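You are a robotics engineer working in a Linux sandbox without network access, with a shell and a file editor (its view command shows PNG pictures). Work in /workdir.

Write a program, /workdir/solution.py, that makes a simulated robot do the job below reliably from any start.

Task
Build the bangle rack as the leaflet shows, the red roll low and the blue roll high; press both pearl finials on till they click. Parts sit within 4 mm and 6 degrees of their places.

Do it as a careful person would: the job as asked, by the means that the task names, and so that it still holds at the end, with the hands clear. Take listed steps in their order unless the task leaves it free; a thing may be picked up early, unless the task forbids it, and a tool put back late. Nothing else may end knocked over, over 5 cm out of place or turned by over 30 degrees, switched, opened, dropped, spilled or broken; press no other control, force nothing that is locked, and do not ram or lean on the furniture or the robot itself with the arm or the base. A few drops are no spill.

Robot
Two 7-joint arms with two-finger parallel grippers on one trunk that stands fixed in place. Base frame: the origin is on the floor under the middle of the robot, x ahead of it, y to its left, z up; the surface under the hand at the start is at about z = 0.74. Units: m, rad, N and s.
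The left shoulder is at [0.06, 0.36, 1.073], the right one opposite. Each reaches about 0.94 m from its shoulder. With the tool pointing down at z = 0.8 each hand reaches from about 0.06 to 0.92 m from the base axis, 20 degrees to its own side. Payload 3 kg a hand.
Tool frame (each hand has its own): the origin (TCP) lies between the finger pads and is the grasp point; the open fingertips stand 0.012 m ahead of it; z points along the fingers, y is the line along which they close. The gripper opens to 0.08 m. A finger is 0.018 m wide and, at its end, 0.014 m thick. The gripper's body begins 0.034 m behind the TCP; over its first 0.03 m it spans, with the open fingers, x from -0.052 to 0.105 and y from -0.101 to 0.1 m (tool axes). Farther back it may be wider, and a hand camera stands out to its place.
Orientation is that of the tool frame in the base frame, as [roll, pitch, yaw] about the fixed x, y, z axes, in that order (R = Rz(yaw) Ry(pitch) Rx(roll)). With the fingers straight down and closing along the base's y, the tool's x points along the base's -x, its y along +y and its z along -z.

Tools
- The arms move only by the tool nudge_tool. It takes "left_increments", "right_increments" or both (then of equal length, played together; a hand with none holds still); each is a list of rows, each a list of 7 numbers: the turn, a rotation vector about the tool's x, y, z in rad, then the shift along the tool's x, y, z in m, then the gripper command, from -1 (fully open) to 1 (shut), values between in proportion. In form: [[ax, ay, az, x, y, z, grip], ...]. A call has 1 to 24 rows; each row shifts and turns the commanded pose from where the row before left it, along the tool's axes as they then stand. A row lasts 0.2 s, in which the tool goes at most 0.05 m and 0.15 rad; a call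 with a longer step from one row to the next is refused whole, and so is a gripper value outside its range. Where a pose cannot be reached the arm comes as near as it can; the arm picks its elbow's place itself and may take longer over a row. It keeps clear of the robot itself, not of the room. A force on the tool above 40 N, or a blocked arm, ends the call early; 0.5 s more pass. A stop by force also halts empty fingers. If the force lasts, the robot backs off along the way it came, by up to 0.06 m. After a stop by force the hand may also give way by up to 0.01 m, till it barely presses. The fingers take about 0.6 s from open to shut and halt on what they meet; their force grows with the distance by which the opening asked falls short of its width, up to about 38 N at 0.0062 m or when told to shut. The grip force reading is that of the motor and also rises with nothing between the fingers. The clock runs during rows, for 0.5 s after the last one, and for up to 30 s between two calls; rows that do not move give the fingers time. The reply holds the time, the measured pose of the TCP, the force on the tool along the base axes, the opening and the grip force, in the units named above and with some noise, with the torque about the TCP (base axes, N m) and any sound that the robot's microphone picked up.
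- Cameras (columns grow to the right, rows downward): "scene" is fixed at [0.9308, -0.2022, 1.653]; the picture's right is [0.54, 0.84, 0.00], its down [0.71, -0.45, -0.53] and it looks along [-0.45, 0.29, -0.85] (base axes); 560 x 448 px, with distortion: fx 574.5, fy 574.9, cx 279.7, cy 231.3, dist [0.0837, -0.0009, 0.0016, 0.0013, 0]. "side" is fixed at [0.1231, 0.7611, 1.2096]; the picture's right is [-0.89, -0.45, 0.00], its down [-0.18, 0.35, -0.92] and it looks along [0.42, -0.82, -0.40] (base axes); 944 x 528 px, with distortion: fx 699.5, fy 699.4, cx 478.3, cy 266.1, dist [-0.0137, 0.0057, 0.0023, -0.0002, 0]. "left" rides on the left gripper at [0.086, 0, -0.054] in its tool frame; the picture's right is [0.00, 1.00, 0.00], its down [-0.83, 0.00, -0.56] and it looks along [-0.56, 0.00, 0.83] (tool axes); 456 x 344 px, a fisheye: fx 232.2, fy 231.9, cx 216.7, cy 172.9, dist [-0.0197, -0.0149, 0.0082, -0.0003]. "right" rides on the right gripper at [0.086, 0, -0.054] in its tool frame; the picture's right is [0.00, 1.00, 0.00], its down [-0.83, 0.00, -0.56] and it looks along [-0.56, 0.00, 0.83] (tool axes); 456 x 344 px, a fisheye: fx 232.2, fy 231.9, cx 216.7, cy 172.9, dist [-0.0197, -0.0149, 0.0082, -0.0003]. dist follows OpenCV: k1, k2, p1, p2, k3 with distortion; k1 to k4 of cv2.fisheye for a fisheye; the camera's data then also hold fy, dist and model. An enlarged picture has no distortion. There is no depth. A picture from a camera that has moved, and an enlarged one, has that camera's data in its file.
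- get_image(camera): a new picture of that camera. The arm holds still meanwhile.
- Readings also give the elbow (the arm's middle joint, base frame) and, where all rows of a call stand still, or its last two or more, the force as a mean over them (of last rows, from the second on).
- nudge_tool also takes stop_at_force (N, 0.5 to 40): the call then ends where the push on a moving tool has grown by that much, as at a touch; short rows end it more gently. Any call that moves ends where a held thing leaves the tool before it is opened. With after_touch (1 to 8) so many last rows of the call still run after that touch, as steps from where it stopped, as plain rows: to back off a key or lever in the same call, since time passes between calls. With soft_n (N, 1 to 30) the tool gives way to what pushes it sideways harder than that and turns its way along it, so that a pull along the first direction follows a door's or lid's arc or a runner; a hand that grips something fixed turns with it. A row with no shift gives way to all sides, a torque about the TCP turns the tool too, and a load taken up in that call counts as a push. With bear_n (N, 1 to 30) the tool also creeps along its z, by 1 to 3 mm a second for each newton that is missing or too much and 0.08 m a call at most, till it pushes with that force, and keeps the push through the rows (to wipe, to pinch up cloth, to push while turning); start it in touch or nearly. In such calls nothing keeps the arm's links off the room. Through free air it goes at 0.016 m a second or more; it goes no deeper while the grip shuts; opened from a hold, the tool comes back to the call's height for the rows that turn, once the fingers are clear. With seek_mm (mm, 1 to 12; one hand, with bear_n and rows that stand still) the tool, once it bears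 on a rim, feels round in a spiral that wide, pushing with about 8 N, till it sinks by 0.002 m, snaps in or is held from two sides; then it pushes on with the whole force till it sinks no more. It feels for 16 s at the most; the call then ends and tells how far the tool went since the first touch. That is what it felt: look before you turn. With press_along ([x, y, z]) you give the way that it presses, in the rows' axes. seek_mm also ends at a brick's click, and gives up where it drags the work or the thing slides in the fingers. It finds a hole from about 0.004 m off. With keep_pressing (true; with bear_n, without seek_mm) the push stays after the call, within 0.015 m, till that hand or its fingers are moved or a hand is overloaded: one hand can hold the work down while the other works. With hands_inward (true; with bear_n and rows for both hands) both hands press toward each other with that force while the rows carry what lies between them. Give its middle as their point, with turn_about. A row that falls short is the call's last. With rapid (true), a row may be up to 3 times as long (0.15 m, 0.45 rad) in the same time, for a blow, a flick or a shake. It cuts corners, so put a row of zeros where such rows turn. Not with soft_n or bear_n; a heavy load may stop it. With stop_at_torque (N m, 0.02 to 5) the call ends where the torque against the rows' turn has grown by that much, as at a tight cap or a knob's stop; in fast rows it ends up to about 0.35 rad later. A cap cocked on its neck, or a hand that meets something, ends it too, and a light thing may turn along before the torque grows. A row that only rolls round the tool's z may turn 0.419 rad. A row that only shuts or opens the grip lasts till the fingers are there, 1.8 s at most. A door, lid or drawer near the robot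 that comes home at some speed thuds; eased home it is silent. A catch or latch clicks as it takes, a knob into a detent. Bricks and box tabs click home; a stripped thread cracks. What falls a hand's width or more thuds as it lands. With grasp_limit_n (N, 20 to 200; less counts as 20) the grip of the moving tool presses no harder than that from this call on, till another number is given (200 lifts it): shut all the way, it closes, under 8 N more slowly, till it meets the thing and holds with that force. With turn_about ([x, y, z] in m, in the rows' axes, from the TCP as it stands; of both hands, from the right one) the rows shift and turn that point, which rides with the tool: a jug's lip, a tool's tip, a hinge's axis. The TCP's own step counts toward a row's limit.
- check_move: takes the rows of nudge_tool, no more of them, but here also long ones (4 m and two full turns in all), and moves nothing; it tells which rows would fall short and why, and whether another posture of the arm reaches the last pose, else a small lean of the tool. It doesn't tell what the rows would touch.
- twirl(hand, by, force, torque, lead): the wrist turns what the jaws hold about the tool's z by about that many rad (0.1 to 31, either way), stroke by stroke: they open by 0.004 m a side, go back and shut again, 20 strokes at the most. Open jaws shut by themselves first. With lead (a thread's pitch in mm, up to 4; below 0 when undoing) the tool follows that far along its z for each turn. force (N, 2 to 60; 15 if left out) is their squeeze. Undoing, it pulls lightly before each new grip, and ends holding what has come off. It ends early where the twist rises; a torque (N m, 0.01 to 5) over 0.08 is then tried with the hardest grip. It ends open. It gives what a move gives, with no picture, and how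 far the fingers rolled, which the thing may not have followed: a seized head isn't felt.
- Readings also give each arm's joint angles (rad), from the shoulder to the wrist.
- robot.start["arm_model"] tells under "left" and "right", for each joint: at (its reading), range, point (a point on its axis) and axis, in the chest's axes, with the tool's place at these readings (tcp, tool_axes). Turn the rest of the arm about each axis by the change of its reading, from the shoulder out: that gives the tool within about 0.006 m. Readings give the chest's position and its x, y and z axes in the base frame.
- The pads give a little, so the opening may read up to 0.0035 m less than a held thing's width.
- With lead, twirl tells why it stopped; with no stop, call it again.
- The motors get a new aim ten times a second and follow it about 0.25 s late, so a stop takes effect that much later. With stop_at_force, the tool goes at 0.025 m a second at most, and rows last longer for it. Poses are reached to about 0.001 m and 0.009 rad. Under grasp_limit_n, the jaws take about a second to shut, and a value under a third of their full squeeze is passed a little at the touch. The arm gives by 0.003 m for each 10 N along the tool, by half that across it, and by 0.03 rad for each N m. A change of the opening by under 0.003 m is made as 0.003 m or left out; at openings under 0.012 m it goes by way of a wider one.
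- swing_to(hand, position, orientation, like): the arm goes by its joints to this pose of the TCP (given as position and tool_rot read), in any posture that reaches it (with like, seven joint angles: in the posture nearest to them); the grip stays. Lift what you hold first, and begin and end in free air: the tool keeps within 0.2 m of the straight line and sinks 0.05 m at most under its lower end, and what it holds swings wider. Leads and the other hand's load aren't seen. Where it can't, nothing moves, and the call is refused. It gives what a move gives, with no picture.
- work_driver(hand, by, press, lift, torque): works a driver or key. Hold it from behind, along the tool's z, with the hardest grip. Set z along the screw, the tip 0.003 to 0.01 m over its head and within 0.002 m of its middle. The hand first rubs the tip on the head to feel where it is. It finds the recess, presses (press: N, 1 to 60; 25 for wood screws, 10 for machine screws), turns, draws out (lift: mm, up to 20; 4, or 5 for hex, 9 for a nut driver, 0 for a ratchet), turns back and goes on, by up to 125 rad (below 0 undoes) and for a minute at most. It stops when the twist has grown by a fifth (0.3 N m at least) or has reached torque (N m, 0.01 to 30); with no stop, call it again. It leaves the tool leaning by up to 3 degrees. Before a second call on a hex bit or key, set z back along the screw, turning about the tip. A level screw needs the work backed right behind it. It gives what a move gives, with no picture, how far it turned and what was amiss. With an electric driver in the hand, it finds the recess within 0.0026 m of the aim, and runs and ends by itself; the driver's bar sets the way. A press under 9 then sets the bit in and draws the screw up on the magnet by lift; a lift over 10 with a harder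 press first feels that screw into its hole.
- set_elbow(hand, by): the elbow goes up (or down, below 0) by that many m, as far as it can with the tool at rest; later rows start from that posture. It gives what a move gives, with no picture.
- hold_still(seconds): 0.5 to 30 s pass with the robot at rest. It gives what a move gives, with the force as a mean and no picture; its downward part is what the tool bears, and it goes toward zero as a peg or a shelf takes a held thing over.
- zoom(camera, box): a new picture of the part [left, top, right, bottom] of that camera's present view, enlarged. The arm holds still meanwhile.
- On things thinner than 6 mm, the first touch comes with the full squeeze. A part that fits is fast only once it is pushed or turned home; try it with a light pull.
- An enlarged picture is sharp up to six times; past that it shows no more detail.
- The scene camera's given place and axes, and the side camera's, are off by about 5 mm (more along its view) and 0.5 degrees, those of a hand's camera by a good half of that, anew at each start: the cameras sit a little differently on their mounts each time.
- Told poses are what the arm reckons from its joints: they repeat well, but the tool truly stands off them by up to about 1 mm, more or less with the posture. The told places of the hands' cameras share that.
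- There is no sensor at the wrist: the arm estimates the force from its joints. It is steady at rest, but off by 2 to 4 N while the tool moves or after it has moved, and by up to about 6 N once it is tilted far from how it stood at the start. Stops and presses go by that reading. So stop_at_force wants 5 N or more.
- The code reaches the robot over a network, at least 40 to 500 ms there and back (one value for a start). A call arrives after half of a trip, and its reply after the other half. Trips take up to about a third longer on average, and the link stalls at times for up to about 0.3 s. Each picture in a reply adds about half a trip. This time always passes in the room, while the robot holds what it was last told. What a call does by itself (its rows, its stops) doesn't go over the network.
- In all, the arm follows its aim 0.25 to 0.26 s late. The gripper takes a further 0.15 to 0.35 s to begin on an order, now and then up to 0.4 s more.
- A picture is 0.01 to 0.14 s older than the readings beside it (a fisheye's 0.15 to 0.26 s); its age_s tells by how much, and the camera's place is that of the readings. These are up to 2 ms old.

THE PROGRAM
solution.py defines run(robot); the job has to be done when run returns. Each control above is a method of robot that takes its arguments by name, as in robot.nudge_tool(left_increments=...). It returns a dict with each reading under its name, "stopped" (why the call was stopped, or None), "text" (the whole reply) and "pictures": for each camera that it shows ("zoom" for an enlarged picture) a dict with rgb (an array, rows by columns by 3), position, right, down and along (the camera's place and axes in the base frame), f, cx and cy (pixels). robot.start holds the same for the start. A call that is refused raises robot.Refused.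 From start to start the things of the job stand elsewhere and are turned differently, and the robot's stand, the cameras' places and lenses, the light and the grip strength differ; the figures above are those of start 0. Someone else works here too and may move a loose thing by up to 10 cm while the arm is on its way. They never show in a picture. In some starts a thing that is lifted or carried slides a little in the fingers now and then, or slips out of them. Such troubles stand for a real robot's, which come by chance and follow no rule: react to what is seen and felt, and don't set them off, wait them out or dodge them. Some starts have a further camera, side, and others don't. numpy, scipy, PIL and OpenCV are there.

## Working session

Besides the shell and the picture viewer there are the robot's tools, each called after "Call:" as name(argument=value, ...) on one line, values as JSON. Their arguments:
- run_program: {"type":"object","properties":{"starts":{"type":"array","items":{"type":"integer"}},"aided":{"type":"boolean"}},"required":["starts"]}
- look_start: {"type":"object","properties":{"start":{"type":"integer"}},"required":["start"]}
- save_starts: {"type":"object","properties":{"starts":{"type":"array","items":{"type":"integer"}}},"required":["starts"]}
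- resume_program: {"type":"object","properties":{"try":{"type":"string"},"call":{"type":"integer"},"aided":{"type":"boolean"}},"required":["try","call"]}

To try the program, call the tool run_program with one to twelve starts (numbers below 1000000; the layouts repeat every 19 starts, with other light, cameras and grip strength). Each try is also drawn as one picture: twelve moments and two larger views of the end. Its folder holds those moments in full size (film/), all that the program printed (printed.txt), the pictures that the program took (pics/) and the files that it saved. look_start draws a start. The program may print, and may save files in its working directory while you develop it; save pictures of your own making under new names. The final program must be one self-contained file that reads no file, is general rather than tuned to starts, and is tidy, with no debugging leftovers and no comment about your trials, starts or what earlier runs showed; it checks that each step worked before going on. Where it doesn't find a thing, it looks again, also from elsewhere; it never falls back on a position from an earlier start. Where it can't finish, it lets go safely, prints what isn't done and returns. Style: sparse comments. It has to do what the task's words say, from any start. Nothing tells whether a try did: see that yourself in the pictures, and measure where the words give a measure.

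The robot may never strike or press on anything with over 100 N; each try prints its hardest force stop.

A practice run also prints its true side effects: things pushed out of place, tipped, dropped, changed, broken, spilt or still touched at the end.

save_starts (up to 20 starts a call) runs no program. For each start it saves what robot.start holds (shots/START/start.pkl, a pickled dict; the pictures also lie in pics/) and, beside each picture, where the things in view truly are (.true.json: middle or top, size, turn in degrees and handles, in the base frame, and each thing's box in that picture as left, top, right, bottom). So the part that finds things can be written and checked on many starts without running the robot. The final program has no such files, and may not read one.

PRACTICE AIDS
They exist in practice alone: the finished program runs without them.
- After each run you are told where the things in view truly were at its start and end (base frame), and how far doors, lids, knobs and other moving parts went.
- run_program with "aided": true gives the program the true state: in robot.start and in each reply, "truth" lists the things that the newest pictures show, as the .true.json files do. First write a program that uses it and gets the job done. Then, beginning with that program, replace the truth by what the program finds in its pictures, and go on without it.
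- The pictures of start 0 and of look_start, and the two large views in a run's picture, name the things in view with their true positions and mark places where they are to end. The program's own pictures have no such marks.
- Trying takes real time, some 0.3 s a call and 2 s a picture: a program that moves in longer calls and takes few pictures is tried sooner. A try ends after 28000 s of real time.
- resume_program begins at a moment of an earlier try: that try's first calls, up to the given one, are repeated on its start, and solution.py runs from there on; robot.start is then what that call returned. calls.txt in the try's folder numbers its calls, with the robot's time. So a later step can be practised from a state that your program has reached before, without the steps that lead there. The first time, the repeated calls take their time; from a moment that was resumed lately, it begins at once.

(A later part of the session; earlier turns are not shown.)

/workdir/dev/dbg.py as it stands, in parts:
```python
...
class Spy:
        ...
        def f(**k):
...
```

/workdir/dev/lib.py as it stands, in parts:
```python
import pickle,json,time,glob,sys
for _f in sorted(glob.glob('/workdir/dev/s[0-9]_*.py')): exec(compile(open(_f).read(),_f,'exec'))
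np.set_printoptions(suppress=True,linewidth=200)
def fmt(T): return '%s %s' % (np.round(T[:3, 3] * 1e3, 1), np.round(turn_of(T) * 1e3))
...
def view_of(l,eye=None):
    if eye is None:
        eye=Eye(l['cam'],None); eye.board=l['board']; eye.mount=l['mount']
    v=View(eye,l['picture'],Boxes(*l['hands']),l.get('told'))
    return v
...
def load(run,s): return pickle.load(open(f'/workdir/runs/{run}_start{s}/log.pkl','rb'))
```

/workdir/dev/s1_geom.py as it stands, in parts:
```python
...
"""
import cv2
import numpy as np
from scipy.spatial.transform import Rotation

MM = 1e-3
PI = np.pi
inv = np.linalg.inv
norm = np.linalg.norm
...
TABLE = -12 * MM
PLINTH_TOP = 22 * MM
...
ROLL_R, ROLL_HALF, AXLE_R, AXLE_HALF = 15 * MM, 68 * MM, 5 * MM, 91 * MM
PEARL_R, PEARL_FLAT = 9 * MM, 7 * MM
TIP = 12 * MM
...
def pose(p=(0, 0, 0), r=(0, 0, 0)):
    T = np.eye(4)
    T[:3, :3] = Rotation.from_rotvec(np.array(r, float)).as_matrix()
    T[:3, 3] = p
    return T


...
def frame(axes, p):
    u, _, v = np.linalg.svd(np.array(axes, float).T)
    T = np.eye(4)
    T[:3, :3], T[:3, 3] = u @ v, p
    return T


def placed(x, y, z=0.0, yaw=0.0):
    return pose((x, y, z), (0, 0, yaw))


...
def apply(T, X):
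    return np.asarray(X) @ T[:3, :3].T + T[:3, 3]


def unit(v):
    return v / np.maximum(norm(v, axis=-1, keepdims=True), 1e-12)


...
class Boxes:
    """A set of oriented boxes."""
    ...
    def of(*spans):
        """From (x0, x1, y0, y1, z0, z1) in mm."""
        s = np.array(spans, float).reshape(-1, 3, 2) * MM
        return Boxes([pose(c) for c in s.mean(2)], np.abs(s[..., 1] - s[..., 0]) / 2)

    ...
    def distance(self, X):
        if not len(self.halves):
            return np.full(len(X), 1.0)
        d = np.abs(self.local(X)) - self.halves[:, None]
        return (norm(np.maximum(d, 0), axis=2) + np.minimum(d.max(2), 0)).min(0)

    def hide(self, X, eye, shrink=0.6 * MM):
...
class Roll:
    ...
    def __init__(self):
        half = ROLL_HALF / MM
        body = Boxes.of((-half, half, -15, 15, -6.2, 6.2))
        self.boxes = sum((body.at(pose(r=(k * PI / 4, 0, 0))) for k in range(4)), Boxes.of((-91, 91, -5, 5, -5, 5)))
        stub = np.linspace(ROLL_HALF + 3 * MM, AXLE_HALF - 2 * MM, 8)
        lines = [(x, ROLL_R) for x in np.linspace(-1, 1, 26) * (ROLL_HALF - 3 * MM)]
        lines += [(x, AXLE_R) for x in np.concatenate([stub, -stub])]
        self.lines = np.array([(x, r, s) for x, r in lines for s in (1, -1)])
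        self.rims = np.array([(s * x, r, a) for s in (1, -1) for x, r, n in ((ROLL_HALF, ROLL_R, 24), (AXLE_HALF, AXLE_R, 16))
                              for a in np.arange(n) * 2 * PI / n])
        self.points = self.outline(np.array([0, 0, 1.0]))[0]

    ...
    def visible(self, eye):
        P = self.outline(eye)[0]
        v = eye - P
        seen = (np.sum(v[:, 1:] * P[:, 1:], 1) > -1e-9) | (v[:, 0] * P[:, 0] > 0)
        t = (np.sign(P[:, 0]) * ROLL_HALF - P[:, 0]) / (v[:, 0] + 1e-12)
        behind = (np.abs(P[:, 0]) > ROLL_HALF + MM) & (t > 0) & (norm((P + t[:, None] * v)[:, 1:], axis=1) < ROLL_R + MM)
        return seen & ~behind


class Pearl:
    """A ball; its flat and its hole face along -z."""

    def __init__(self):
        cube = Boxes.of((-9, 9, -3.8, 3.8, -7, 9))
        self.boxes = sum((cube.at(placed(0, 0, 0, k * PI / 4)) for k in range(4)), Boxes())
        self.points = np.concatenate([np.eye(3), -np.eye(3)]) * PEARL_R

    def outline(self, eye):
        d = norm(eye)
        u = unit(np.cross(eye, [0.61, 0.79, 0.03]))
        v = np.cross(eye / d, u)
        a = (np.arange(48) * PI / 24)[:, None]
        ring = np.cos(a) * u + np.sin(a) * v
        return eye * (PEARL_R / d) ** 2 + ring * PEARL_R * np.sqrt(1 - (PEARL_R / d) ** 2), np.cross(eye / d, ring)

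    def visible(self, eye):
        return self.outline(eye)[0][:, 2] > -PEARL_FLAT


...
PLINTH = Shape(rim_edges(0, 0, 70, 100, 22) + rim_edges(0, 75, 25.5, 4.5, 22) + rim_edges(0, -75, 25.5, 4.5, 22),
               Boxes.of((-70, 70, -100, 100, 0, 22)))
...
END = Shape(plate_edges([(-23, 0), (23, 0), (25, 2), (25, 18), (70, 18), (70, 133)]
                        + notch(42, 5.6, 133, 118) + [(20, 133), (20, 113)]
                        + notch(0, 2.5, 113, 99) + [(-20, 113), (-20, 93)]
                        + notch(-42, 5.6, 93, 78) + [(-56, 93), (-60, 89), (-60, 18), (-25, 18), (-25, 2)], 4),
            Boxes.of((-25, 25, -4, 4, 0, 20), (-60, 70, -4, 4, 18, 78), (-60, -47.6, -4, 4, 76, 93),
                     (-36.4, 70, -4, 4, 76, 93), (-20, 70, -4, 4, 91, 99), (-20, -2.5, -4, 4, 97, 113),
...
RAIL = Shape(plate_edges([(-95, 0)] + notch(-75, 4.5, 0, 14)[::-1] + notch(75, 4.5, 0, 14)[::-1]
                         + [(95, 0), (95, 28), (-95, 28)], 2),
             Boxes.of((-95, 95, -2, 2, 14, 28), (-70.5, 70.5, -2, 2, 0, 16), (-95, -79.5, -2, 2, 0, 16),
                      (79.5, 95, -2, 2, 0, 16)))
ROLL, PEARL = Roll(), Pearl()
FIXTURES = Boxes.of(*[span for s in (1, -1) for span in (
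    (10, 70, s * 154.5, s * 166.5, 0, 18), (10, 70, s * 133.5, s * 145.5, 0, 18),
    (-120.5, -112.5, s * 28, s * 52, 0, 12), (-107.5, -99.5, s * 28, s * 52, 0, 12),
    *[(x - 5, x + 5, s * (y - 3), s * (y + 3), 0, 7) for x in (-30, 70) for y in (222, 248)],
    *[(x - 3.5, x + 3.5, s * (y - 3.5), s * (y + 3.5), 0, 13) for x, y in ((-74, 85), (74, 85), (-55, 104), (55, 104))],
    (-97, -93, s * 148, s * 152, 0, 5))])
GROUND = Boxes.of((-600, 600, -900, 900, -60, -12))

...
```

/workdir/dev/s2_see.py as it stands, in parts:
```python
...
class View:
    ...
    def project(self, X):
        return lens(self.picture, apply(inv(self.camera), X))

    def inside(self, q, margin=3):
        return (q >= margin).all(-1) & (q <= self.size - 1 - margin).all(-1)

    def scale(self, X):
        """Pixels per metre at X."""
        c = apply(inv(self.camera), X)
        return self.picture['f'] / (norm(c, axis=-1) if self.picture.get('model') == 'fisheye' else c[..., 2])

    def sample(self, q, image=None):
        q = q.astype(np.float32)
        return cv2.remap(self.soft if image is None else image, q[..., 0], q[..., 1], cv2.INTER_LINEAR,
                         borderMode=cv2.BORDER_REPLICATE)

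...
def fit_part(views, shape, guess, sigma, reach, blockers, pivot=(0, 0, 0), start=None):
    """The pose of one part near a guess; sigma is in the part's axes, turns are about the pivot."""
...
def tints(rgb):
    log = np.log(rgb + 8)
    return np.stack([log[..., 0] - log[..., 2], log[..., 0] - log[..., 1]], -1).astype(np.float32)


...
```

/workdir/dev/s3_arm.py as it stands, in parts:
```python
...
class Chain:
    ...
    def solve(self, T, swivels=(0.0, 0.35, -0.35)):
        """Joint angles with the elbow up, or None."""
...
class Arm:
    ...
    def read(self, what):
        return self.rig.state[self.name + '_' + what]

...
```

View /workdir/dev/v.png

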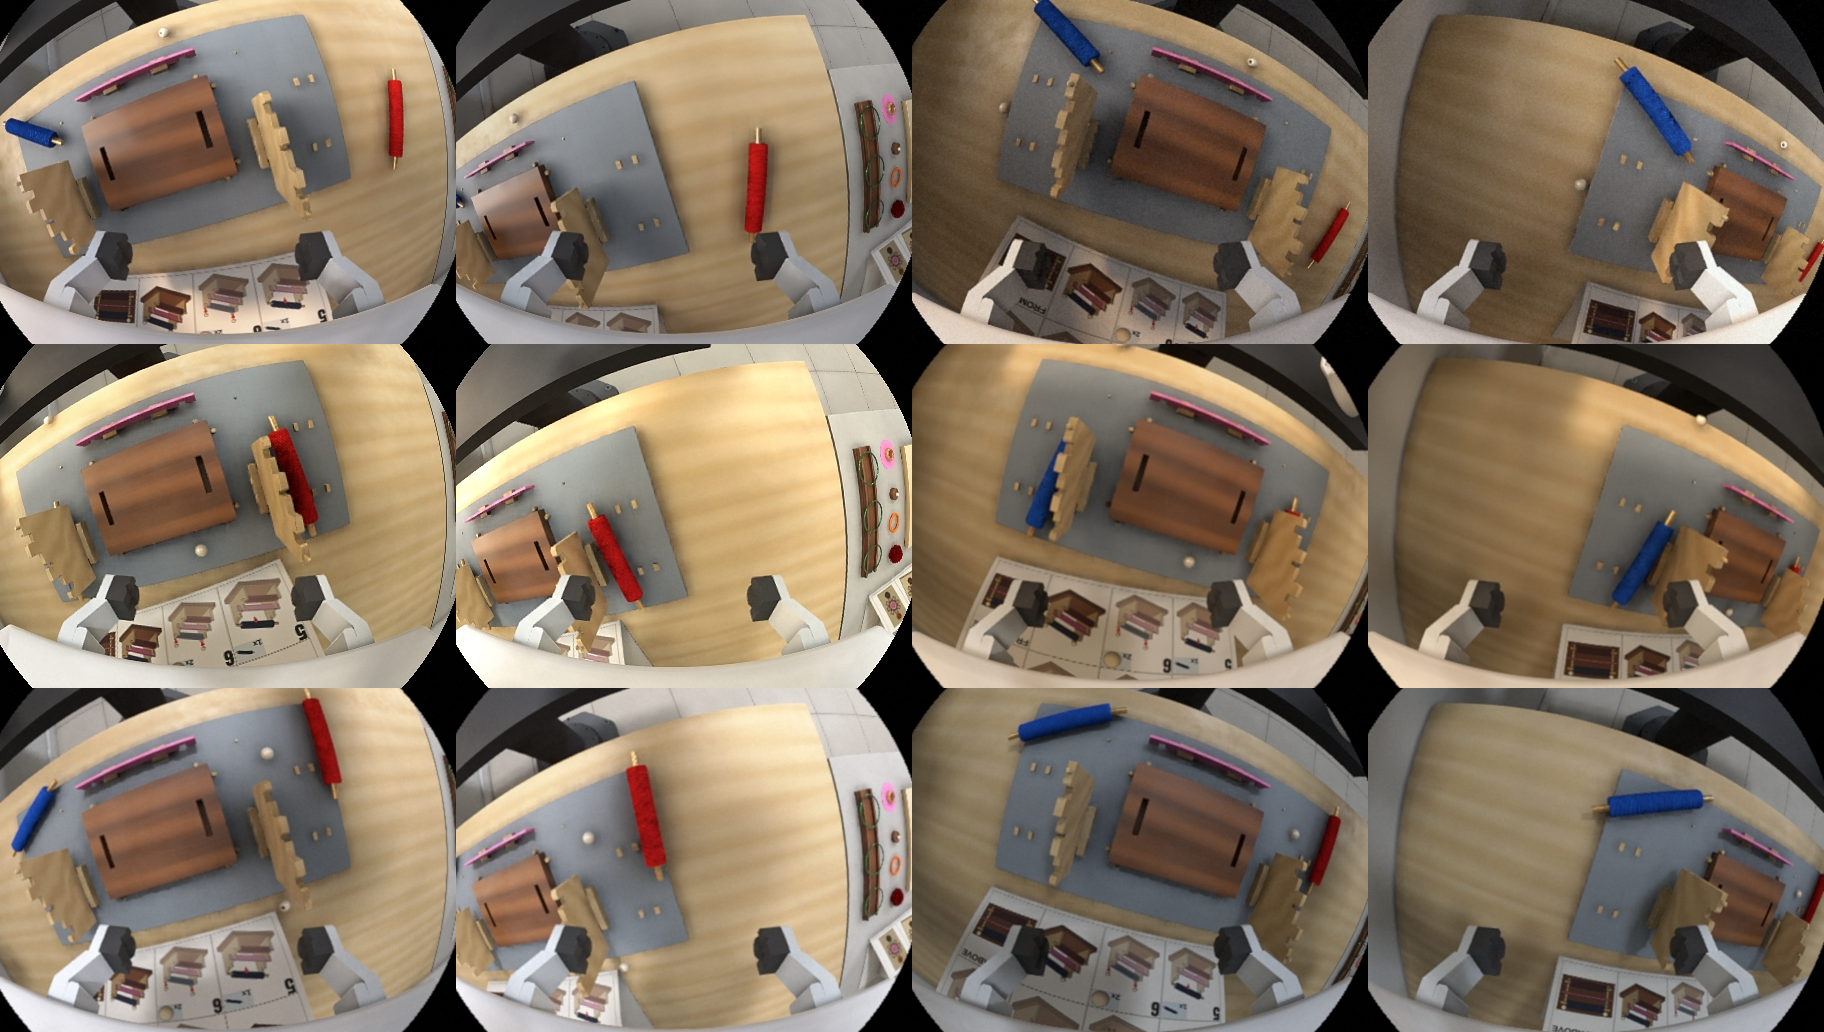

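```bash
cd /workdir/dev; cat > s2b_find.py <<'E'


# ---------------------------------------------------------------- finding things

def surface_at(p):
    x, y = abs(p[0]), abs(p[1])
    return PLINTH_TOP if x < 0.07 and y < 0.1 else 0.0 if x < 0.14 and y < 0.28 else TABLE


def landing(eye, through, height):
    """Where a ray first passes that high over the plinth, the board or the table."""
    for z in (PLINTH_TOP, 0.0, TABLE):
        p = eye + (through - eye) * (z + height - eye[2]) / (through[2] - eye[2])
        if surface_at(p) >= z:
            return p


def pale_spots(view, blockers):
    """Places that may be finials, as (strength, point), the likeliest first."""
    xs, ys = np.arange(-0.36, 0.36, 0.002), np.arange(-0.62, 0.62, 0.002)
    plan, there = view.plan(xs, ys, 2 * MM)
    light = np.log(plan[..., 2] + 0.3 * plan[..., 1] + 15)
    soft = cv2.GaussianBlur(light, (0, 0), 1.0)
    round_about = [np.roll(soft, (round(7 * np.cos(a)), round(7 * np.sin(a))), (0, 1)) for a in np.arange(12) * PI / 6]
    round_about = np.sort(round_about, 0)
    strength = (cv2.GaussianBlur(light, (0, 0), 1.8) - (round_about[8] + round_about[10]) / 2) * there
    i, j = np.nonzero((strength == cv2.dilate(strength, np.ones((11, 11)))) & (strength > 0.03))
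    points = np.reshape([landing(view.place, np.array([x, y, 2 * MM]), 8 * MM) for x, y in zip(xs[i], ys[j])], (-1, 3))
    free = view.clear(points, blockers) & (view.scale(points) > 330) & (blockers.distance(points) > 5 * MM)
    return sorted(zip(strength[i, j][free], points[free]), key=lambda spot: -spot[0])


def find_ball(view, near, reach, blockers):
    """The fit of a finial within reach of a point, or None."""
    ray = unit(near - view.place)
    u = unit(np.cross(ray, [0.61, 0.79, 0.03]))
    v = np.cross(ray, u)
    step = 0.4 * MM
    grid = np.arange(-reach - 11 * MM, reach + 11 * MM, step)
    q = view.project(near + grid[:, None, None] * u + grid[None, :, None] * v)
    patch = cv2.GaussianBlur(np.log(view.sample(q) + 15), (0, 0), 1.0)
    slope = np.gradient(patch, axis=0) + 1j * np.gradient(patch, axis=1)
    slope *= view.inside(q)[..., None]
    size = np.sqrt((np.abs(slope) ** 2).mean(2)) + 0.008
    k = np.arange(-27, 28) * step
    at = k[:, None] + 1j * k[None]
    ring = np.exp(-0.5 * ((np.abs(at) - PEARL_R) / (0.4 * MM)) ** 2)
    out = np.exp(-1j * np.angle(at))
    score = (0.7 * fftconvolve((slope ** 2).mean(2) / size ** 2, ring * out ** 2, 'valid')
             + 0.3 * fftconvolve(slope[..., 2] / size, ring * out, 'valid')).real / ring.sum()
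    i, j = np.unravel_index(score.argmax(), score.shape)
    guess = frame([u, v, ray], near + grid[i + 27] * u + grid[j + 27] * v)
    fit = fit_part([view], PEARL, guess, [0.002, 0.002, 0.008, 1e-6, 1e-6, 1e-6], 0.8 * MM, blockers)
    fit.score, fit.middle = score[i, j], fit.pose[:3, 3]
    return fit


def meeting(sightings):
    """The point nearest to the rays of (view, middle) sightings, and how far they pass from it."""
    A, b = np.zeros((3, 3)), np.zeros(3)
    for view, middle in sightings:
        ray = unit(middle - view.place)
        weight = (np.eye(3) - 0.995 * np.outer(ray, ray)) / norm(middle - view.place) ** 2
        A, b = A + weight, b + weight @ middle
    p = np.linalg.solve(A, b)
    return p, max(norm(np.cross(p - middle, unit(middle - view.place))) for view, middle in sightings)


def find_hole(sightings):
    """The way a finial's hole faces and how dark it showed, from (view, middle) sightings."""
    n = np.arange(3000) + 0.5
    z, a = 1 - n / 1500, n * PI * (3 - np.sqrt(5))
    ways = np.stack([np.sqrt(1 - z * z) * np.cos(a), np.sqrt(1 - z * z) * np.sin(a), z], 1)
    u = unit(np.cross(ways, [0.61, 0.79, 0.03]))
    a = (np.arange(12) * PI / 6)[None, :, None]
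    ring = np.cos(a) * u[:, None] + np.sin(a) * np.cross(ways, u)[:, None]
    total, weight = 0, 0
    for view, middle in sightings:
        facing = ways @ unit(view.place - middle)
        grey = np.log(view.soft.sum(2) + 30)
        inner, mid, outer = [view.sample(view.project(middle + ways[:, None] * depth * MM + ring * r * MM), grey)
                             for depth, r in ((6.3, 1.0), (6.3, 2.2), (7, 4.8))]
        dark = np.sort(outer, 1)[:, :6].mean(1) - (inner.mean(1) + 2 * mid.mean(1)) / 3
        w = np.clip(facing - 0.15, 0, 0.6)
        total, weight = total + w * dark, weight + w
    score = total / (weight + 0.2)
    return ways[score.argmax()], score.max()
E
sed -i 's/^from scipy.spatial/from scipy.signal import fftconvolve\nfrom scipy.spatial/' s1_geom.py
sed -i "s#s\[0-9\]_\*.py#s[0-9]*_*.py#" lib.py
python3 - <<'E'
s=open('/workdir/dev/s2_see.py').read()
s=s.replace('''    def scale(self, X):''','''    def clear(self, X, blockers):
        return self.inside(self.project(X)) & ~blockers.hide(X, self.place) & ~self.hands.hide(X, self.place, -2 * MM)

    def scale(self, X):''')
open('/workdir/dev/s2_see.py','w').write(s)
E
cat > t6.py <<'E'
from lib import *
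rng=np.random.default_rng(0)
KIT=END.boxes.at(placed(.04,.15))+END.boxes.at(placed(.04,-.15,0,PI))+RAIL.boxes.at(placed(-.11,0,0,PI/2))+FIXTURES+PLINTH.boxes
for s in (1,2,6,11,12,18):
    L=load('012',s)
    for k in (0,1):
        r=[l for l in L if l.get('tag')=='fin%d'%k]
        sg=[]; out=[]
        for l in r:
            v=view_of(l); f=find_ball(v,l['at']+rng.normal(0,0.003,3),0.014,KIT)
            ray=unit(l['at']-v.place); e=f.middle-l['at']
            out.append('%.2f/%.2f/%.1f/%.0f'%(f.score,f.share,norm(np.cross(e,ray))*1e3,e@ray*1e3))
            if f.score>0.3 and f.share>0.5: sg.append((v,f.middle))
        p,miss=meeting(sg); w,sc=find_hole(sg)
        tt=[(t['yaw'],t['tilt']) for t in r[0]['truth'] if 'finial' in t['name'] and norm(np.array(t['centre'])-r[0]['P']-r[0]['at'])<0.01]
        print(s,k,' '.join(out)); print('    ',np.round((p-r[0]['at'])*1e3,1),'h %.1f'%((p[2]-surface_at(p))*1e3),'miss %.1f'%(miss*1e3),'hole tilt %.0f az %.0f score %.3f'%(np.degrees(np.arccos(-w[2])),np.degrees(np.arctan2(w[1],w[0])),sc),tt)
E
python3 t6.py
```

```text
1 0 0.79/1.00/0.3/1 0.78/1.00/0.5/1 0.69/1.00/0.4/2 0.15/0.00/16.7/-2 0.72/1.00/0.2/2
     [0.2 0.  0.3] h 8.3 miss 0.3 hole tilt 79 az 0 score 0.000 [(-129.0, 0)]
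1 1 0.77/0.90/0.5/2 0.51/0.83/0.6/1 0.45/0.90/0.4/4 0.78/0.85/0.5/1 0.64/0.92/0.5/2
     [-0.4  0.3  0.2] h 9.2 miss 0.3 hole tilt 74 az 151 score 0.004 [(56.0, 77)]
2 0 0.72/0.88/1.4/2 0.33/0.71/1.6/1 0.61/0.98/1.3/0 0.79/0.88/1.0/-0 0.78/1.00/0.7/-0
     [ 0.2 -0.5  2. ] h 10.0 miss 0.2 hole tilt 121 az -76 score 0.394 [(-142.0, 120)]
2 1 0.76/1.00/0.5/1 0.89/1.00/0.3/1 0.85/1.00/0.2/1 0.74/1.00/0.5/1 0.64/0.96/0.7/2 0.44/0.96/0.6/1
     [ 0.3 -0.3  0.2] h 8.2 miss 0.4 hole tilt 66 az 30 score 0.000 [(60.0, 0)]
6 0 0.77/1.00/1.4/2 0.75/1.00/2.1/2 0.67/1.00/1.2/1 0.68/1.00/0.9/0 0.70/1.00/0.9/2 0.69/1.00/0.4/1
     [0.9 0.4 0.3] h 8.3 miss 1.1 hole tilt 66 az 30 score 0.000 [(4.0, 0)]
6 1 0.79/0.83/1.0/-0 0.71/0.98/0.7/0 0.40/0.92/0.4/1 0.50/0.96/0.8/1 0.73/0.81/1.1/0 0.64/0.85/1.0/1
     [ 0.4 -0.2  1.1] h 9.1 miss 0.5 hole tilt 119 az -60 score 0.460 [(51.0, 120)]
11 0 0.80/1.00/0.8/0 0.83/1.00/0.6/-0 0.86/1.00/0.7/-0 0.79/1.00/0.9/1 0.79/1.00/1.3/-1 0.57/0.96/1.3/0
     [-0.1  0.5  1.5] h 9.5 miss 0.2 hole tilt 142 az 151 score 0.570 [(59.0, 143)]
11 1 0.72/1.00/0.4/3 0.66/1.00/0.4/3 0.52/1.00/0.7/3 0.48/1.00/0.8/2 0.75/1.00/0.4/3 0.61/1.00/0.7/2
     [ 0.2 -0.1 -0.8] h 7.2 miss 0.4 hole tilt 67 az -95 score 0.000 [(-152.0, 0)]
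12 0 0.69/1.00/0.1/2 0.64/1.00/0.2/1 0.62/1.00/0.3/1 0.69/1.00/0.5/2 0.67/1.00/0.2/2 0.69/1.00/0.3/2
     [ 0.2 -0.2 -0.1] h 7.9 miss 0.2 hole tilt 66 az 30 score 0.000 [(31.0, 0)]
12 1 0.63/0.85/2.6/5 0.70/0.98/0.6/-1 0.59/0.83/1.7/1
     [-1.2  1.1  1.9] h 9.9 miss 0.6 hole tilt 122 az -168 score 0.304 [(98.0, 120)]
18 0 0.30/0.87/0.7/-4 0.84/1.00/0.8/0 0.62/1.00/1.8/-0 0.72/0.92/0.7/-0 0.67/1.00/1.3/-0
     [-0.7 -0.6  1.4] h 9.4 miss 0.5 hole tilt 142 az -91 score 0.410 [(116.0, 143)]
18 1 0.73/1.00/0.3/2 0.61/1.00/0.4/2 0.65/1.00/0.3/2 0.73/1.00/0.5/2 0.68/1.00/0.8/2
     [-0.4 -0.3 -0.4] h 7.6 miss 0.4 hole tilt 76 az -179 score 0.000 [(80.0, 0)]
```

```bash
cd /workdir/dev; cat >> s2b_find.py <<'E'


def find_leaflet(views, blockers):
    """The pose of the leaflet's lower edge, where pale paper begins on the wooden table."""
    xs, ys = np.arange(0.1, 0.4, 0.002), np.arange(-0.5, 0.5, 0.01)
    X = np.stack(np.broadcast_arrays(xs[:, None], ys[None], TABLE), -1)
    total, count = 0, 0
    for view in views:
        tint = np.clip(tints(view.plan(xs, ys, TABLE)[0])[..., 0], -0.1, 0.7)
        seen = view.clear(X.reshape(-1, 3), blockers).reshape(tint.shape)
        step = cv2.blur(np.roll(tint, 3, 0) - np.roll(tint, -3, 0), (1, 3))
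        seen &= np.roll(seen, 4, 0) & np.roll(seen, -4, 0)
        total, count = total + np.clip(step, -0.1, 0.25) * seen, count + seen
    step = total / (count + 0.3)
    best = (-1.0, None)
    for yaw in np.radians(np.arange(-30, 30.1, 1.0)):
        shift = np.round(-np.tan(yaw) * ys / 0.002).astype(int)
        sheared = np.take_along_axis(step, np.clip(np.arange(len(xs))[:, None] + shift, 0, len(xs) - 1), 0)
        score = uniform_filter1d(sheared, int(round(42 * np.cos(yaw))), 1, mode='constant')
        i, j = np.unravel_index(score.argmax(), score.shape)
        if score[i, j] > best[0]:
            best = score[i, j], placed(xs[i] - np.tan(yaw) * ys[j], ys[j], TABLE, yaw)
    return best


def coloured(rgb, colour):
    r, g, b = np.moveaxis(rgb + 4, -1, 0)
    if colour == 'red':
        return (r > 2.8 * g) & (r > 2.5 * b) & (r > 35)
    return (b > 1.9 * r) & (b > 1.25 * g) & (b > 30)


def flattened(view, colour):
    """The view with the roll's ribs and shading painted over."""
    flat = copy.copy(view)
    mask = cv2.morphologyEx(coloured(view.soft, colour).astype(np.uint8), cv2.MORPH_CLOSE, np.ones((3, 3)))
    paint = (220, 0, 0) if colour == 'red' else (0, 30, 220)
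    flat.soft = cv2.GaussianBlur(np.where(mask[..., None] > 0, np.float32(paint), view.rgb), (0, 0), 0.8)
    return flat


def roll_patch(view, colour, near=None):
    """A first guess at a lying roll from its colour: (area, pose), or None."""
    xs, ys = np.arange(-0.36, 0.36, 0.002), np.arange(-0.62, 0.62, 0.002)
    plan, there = view.plan(xs, ys, ROLL_R)
    mask = cv2.morphologyEx((coloured(plan, colour) & there).astype(np.uint8), cv2.MORPH_CLOSE, np.ones((3, 3)))
    count, labels = cv2.connectedComponents(cv2.morphologyEx(mask, cv2.MORPH_OPEN, np.ones((5, 5))))
    found = []
    for k in range(1, count):
        i, j = np.nonzero(labels == k)
        (x, y), sides, angle = cv2.minAreaRect(np.stack([xs[i], ys[j]], 1).astype(np.float32) / MM)
        if 60 < max(sides) < 200 and 12 < min(sides) < 55 and (near is None or norm(near[:2] - (x * MM, y * MM)) < 0.2):
            yaw = np.radians(angle + 90 * (sides[1] > sides[0]))
            middle = landing(view.place, np.array([x, y, 15.0]) * MM, ROLL_R)
            found.append((len(i) * 4 * MM ** 2, placed(*middle, yaw)))
    return max(found, key=lambda f: f[0], default=None)
E
python3 - <<'E'
s=open('/workdir/dev/s1_geom.py').read()
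s=s.replace("import cv2\n","import copy\n\nimport cv2\n").replace("from scipy.signal","from scipy.ndimage import uniform_filter1d\nfrom scipy.signal")
s=s.replace("GROUND =","LEAFLET = Boxes.of((-4, 30, -220, 220, -5, 335)).at(pose(r=(0, 0.62, 0))) + Boxes.of((0, 200, -215, 215, 0, 4))\nGROUND =")
s=s.replace('''        self.rims = np.array([(s * x, r, a) for s in (1, -1) for x, r, n in ((ROLL_HALF, ROLL_R, 24), (AXLE_HALF, AXLE_R, 16))
                              for a in np.arange(n) * 2 * PI / n])
''','''        rims = (ROLL_HALF, RIBS_R, 32), (ROLL_HALF, AXLE_R, 20), (AXLE_HALF, AXLE_R, 20)
        self.rims = np.array([(s * x, r, a) for s in (1, -1) for x, r, n in rims for a in np.arange(n) * 2 * PI / n])
''').replace("lines = [(x, ROLL_R) for","lines = [(x, RIBS_R) for").replace("PEARL_R, PEARL_FLAT =","RIBS_R = 14.6 * MM\nPEARL_R, PEARL_FLAT =")
i=s.index("        seen = (np.sum(v[:, 1:]"); j=s.index("class Pearl")
s=s[:i]+'''        side, cap = np.sum(v[:, 1:] * P[:, 1:], 1) > -1e-9, v[:, 0] * P[:, 0] > 0
        thick, root = norm(P[:, 1:], axis=1) > 2 * AXLE_R, np.isclose(np.abs(P[:, 0]), ROLL_HALF)
        seen = np.where(root, np.where(thick, side != cap, side & cap), side | cap)
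        t = (np.sign(P[:, 0]) * ROLL_HALF - P[:, 0]) / (v[:, 0] + 1e-12)
        behind = ~thick & (t > 1e-6) & (norm((P + t[:, None] * v)[:, 1:], axis=1) < ROLL_R + MM)
        return seen & ~behind & ~(thick & root & cap & (np.abs(np.cross(P, eye)[:, 0]) < 7 * MM * norm(eye[1:])))


'''+s[j:]
open('/workdir/dev/s1_geom.py','w').write(s)
E
cat > t6.py <<'E'
from lib import *
KIT=END.boxes.at(placed(.04,.15))+END.boxes.at(placed(.04,-.15,0,PI))+RAIL.boxes.at(placed(-.11,0,0,PI/2))+FIXTURES+PLINTH.boxes
for s in (1,2,6,11,12,17,18):
    L=load('012',s); P=L[0]['P']
    T={}
    for l in L:
        for t in l['truth']: T.setdefault(t['name'],[]).append((np.array(t['centre'])-P,t['yaw']))
    vs=[view_of(l) for l in L if l.get('tag')=='survey']
    t0=time.time(); sc,lf=find_leaflet(vs,KIT); c,yaw=T['bangle rack leaflet'][0]
    print(s,'leaflet %.2f'%sc,fmt(lf),'truth centre in its frame',np.round(apply(inv(lf),c)*1e3),np.radians(yaw+90).round(3),round(time.time()-t0,1))
    B=KIT+LEAFLET.at(lf)
    for col in ('red','blue'):
        o=[]
        for v in vs:
            r=roll_patch(v,col)
            if r is None: o.append('-'); continue
            c,yaw=min(T['bangle roll'],key=lambda t:norm(t[0]-r[1][:3,3]))
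            f=fit_part([flattened(v,col)],ROLL,r[1],[.015,.01,.006,1e-6,.08,.1],8*MM,B)
            o.append('%.0f %s %s %.2f|'%(r[0]*1e4,np.round((r[1][:3,3]-c)*1e3),np.round((f.pose[:3,3]-c)*1e3),f.share)); RB=ROLL.boxes.at(f.pose)
        print('  ',col,*o); B=B+RB
    for v in vs:
        sp=pale_spots(v,B)
        print('    ',' '.join(('*%.2f(%.0f)'%(a,d*1e3) if (d:=min(norm(p-c) for c,_ in T['pearl finial']))<0.015 else '%.2f'%a) for a,p in sp[:9]), [np.round(p[:2]*1e3).tolist() for a,p in sp[:3]])
E
python3 t6.py
```

```text
1 leaflet 0.21 [172.9  60.  -12. ] [ 0.  0. 52.] truth centre in its frame [ 93.  -2. 133.] 0.035 0.5
   red 43 [-0. -2.  0.] [-1.  1. -5.] 0.82| 39 [ 2. -1.  0.] [ 0. -1. -2.] 0.96| 53 [1. 0. 0.] [ 0.  4. -4.] 0.89| 36 [-29.  -4.   0.] [-26.  -3.  -0.] 0.79|
   blue - - 38 [ 1. -1.  0.] [-0. -1. -1.] 0.88| 44 [ 2. -1.  0.] [ 1. -1. -1.] 0.88|
     *0.40(0) *0.20(9) 0.15 0.12 0.10 0.08 0.07 0.07 0.06 [[126.0, 196.0], [-185.0, 80.0], [81.0, -273.0]]
     *0.42(2) 0.25 *0.20(8) 0.08 0.07 0.06 0.05 0.05 0.05 [[127.0, 194.0], [-315.0, 178.0], [-182.0, 78.0]]
     *0.22(5) 0.06 0.05 0.05 0.05 0.05 0.05 0.04 0.04 [[-183.0, 85.0], [-82.0, 32.0], [-82.0, -603.0]]
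     *0.11(2) 0.08 0.07 0.06 0.06 0.06 0.05 0.05 0.05 [[-178.0, 87.0], [127.0, -149.0], [-1.0, 50.0]]
2 leaflet 0.20 [221.2 -20.  -12. ] [   0.    0. -140.] truth centre in its frame [ 93.   1. 133.] -0.122 0.4
   red 48 [-0.  2.  0.] [ 1.  3. -1.] 0.95| 39 [ 4. -0.  0.] [ 1.  2. -3.] 0.94| 61 [-1. -0.  0.] [ 2.  4. -4.] 0.86| -
   blue 40 [-4. -5.  0.] [-0. -2. -4.] 0.87| - 39 [-2. -4.  0.] [-2. -4. -5.] 0.59| 40 [2. 0. 0.] [ 1. -1. -1.] 0.96|
     *0.13(5) 0.05 0.05 0.05 0.05 0.05 0.05 0.05 0.05 [[-167.0, 57.0], [-80.0, 63.0], [-255.0, -154.0]]
     0.48 0.09 0.09 0.07 0.07 *0.07(9) 0.07 0.05 0.05 [[-272.0, 214.0], [48.0, -83.0], [-225.0, 133.0]]
     *0.27(6) *0.21(4) 0.14 0.07 0.06 0.06 0.06 0.06 0.05 [[24.0, -300.0], [-169.0, 61.0], [-322.0, 362.0]]
     0.48 *0.40(2) *0.18(4) 0.10 0.09 0.06 0.06 0.06 0.05 [[-272.0, -208.0], [26.0, -296.0], [-168.0, 65.0]]
6 leaflet 0.22 [194.5 -90.  -12. ] [   0.    0. -192.] truth centre in its frame [ 96.  -1. 133.] -0.192 0.4
   red 41 [-0.  4.  0.] [-0. -0. -3.] 0.93| 40 [ 2. -4.  0.] [ 1. -1. -2.] 0.87| 41 [-1.  7.  0.] [-1.  2. -5.] 0.76| 39 [-2. 10.  0.] [-2. 13. -3.] 0.80|
   blue - - 41 [ -0. -12. -12.] [  1.  -7. -13.] 0.88| 40 [1. 2. 0.] [ 0. -0. -2.] 0.73|
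     *0.40(3) *0.25(6) 0.10 0.08 0.08 0.07 0.07 0.07 0.07 [[-131.0, 239.0], [-167.0, -260.0], [-340.0, -238.0]]
     *0.31(2) 0.11 0.08 0.08 0.08 0.07 0.06 0.06 0.06 [[-131.0, 237.0], [48.0, -88.0], [-302.0, -12.0]]
     *0.26(6) 0.11 0.08 0.08 0.07 0.06 0.06 0.05 0.05 [[-133.0, 242.0], [171.0, 338.0], [134.0, 299.0]]
     *0.33(7) *0.09(4) 0.08 0.06 0.06 0.06 0.06 0.05 0.05 [[-133.0, 244.0], [-168.0, -253.0], [50.0, 86.0]]
11 leaflet 0.20 [217.4  30.  -12. ] [ 0.  0. 87.] truth centre in its frame [ 96.  -1. 133.] 0.105 0.4
   red 11 [-22.   5.   0.] [-21.  -3.   3.] 0.59| 40 [ 4. -1.  0.] [ 1. -3. -5.] 0.83| - -
   blue 41 [-0. -3.  0.] [ 1. -1. -2.] 0.80| - 41 [1. 2. 0.] [ 2. -0. -3.] 0.79| -
     *0.23(5) *0.20(2) 0.10 0.07 0.07 0.07 0.06 0.06 0.05 [[-61.0, -177.0], [2.0, 308.0], [128.0, -195.0]]
     0.48 *0.33(2) *0.21(9) 0.10 0.09 0.08 0.08 0.08 0.06 [[-274.0, 212.0], [3.0, 304.0], [-58.0, -183.0]]
     *0.28(2) *0.23(7) 0.17 0.09 0.08 0.05 0.05 0.05 0.05 [[-59.0, -174.0], [2.0, 313.0], [-324.0, 368.0]]
     0.55 *0.25(3) 0.11 0.10 0.06 0.06 0.06 0.06 0.05 [[-272.0, -206.0], [-60.0, -173.0], [91.0, -153.0]]
12 leaflet 0.21 [181.2 -60.  -12. ] [ 0.  0. 87.] truth centre in its frame [ 95.   1. 133.] 0.105 0.4
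   red 39 [ 1. -0.  0.] [-1. -0. -2.] 0.88| 42 [ 2. -1.  0.] [-0. -3. -3.] 0.92| - -
   blue - - 21 [ 27. -10.   0.] [ 27. -12.  -3.] 0.34| 43 [1. 1. 0.] [-1.  2. -3.] 0.89|
     *0.39(2) *0.25(9) 0.12 0.09 0.08 0.08 0.05 0.05 0.05 [[102.0, 35.0], [-202.0, -169.0], [-6.0, -305.0]]
     0.20 0.20 0.14 0.13 0.10 0.08 0.07 0.06 0.05 [[-231.0, 202.0], [-229.0, 259.0], [-227.0, -14.0]]
     *0.38(2) 0.06 0.04 0.04 0.04 0.04 0.04 0.04 0.04 [[102.0, 36.0], [-2.0, 52.0], [53.0, 20.0]]
     *0.38(5) 0.20 0.16 0.13 0.11 0.06 0.06 0.05 0.05 [[-199.0, -163.0], [-231.0, -286.0], [-231.0, -255.0]]
17 leaflet 0.17 [193.9  30.  -12. ] [ 0.  0. 70.] truth centre in its frame [ 95. -12. 133.] 0.07 0.2
   red 42 [-1. -1.  0.] [ 2.  3. -5.] 0.68| 38 [ 4. -3.  0.] [ 2. -1. -5.] 0.73|
   blue 51 [ 2. -2.  0.] [-4. -1. -0.] 0.73| -
     *0.39(5) *0.30(3) 0.10 0.08 0.07 0.07 0.06 0.05 0.05 [[122.0, -38.0], [151.0, 86.0], [2.0, 92.0]]
     0.12 0.11 0.08 0.08 0.06 0.06 0.05 0.05 0.04 [[-80.0, 613.0], [-223.0, 178.0], [-323.0, -14.0]]
18 leaflet 0.22 [177.2 -70.  -12. ] [ 0.  0. 17.] truth centre in its frame [ 94.  -4. 133.] 0.017 0.4
   red 42 [-3. -1.  0.] [-0.  1. -5.] 0.82| 38 [-1. -2.  0.] [-1. -2. -4.] 0.84| 54 [-2. -1.  0.] [-1.  6. -6.] 0.89| 53 [-4. -1.  0.] [-4.  1.  1.] 0.69|
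   blue 51 [ 1. -3.  0.] [-1. -1. -1.] 0.76| - 45 [ 2. -2.  0.] [-1. -1. -3.] 0.88| 40 [-1.  2.  0.] [ 1. -1. -2.] 0.83|
     *0.34(3) *0.27(3) 0.10 0.10 0.08 0.08 0.08 0.08 0.07 [[167.0, 155.0], [-67.0, 186.0], [-65.0, -309.0]]
     0.61 *0.35(2) *0.24(4) 0.19 0.09 0.08 0.08 0.07 0.07 [[-276.0, 188.0], [164.0, 151.0], [-66.0, 182.0]]
     *0.24(4) 0.12 0.12 0.11 0.08 0.06 0.06 0.05 0.05 [[-67.0, 189.0], [-318.0, 387.0], [-352.0, 321.0]]
     0.41 *0.27(5) 0.09 0.05 0.05 0.05 0.05 0.05 0.05 [[-272.0, -226.0], [-66.0, 191.0], [127.0, -149.0]]
```

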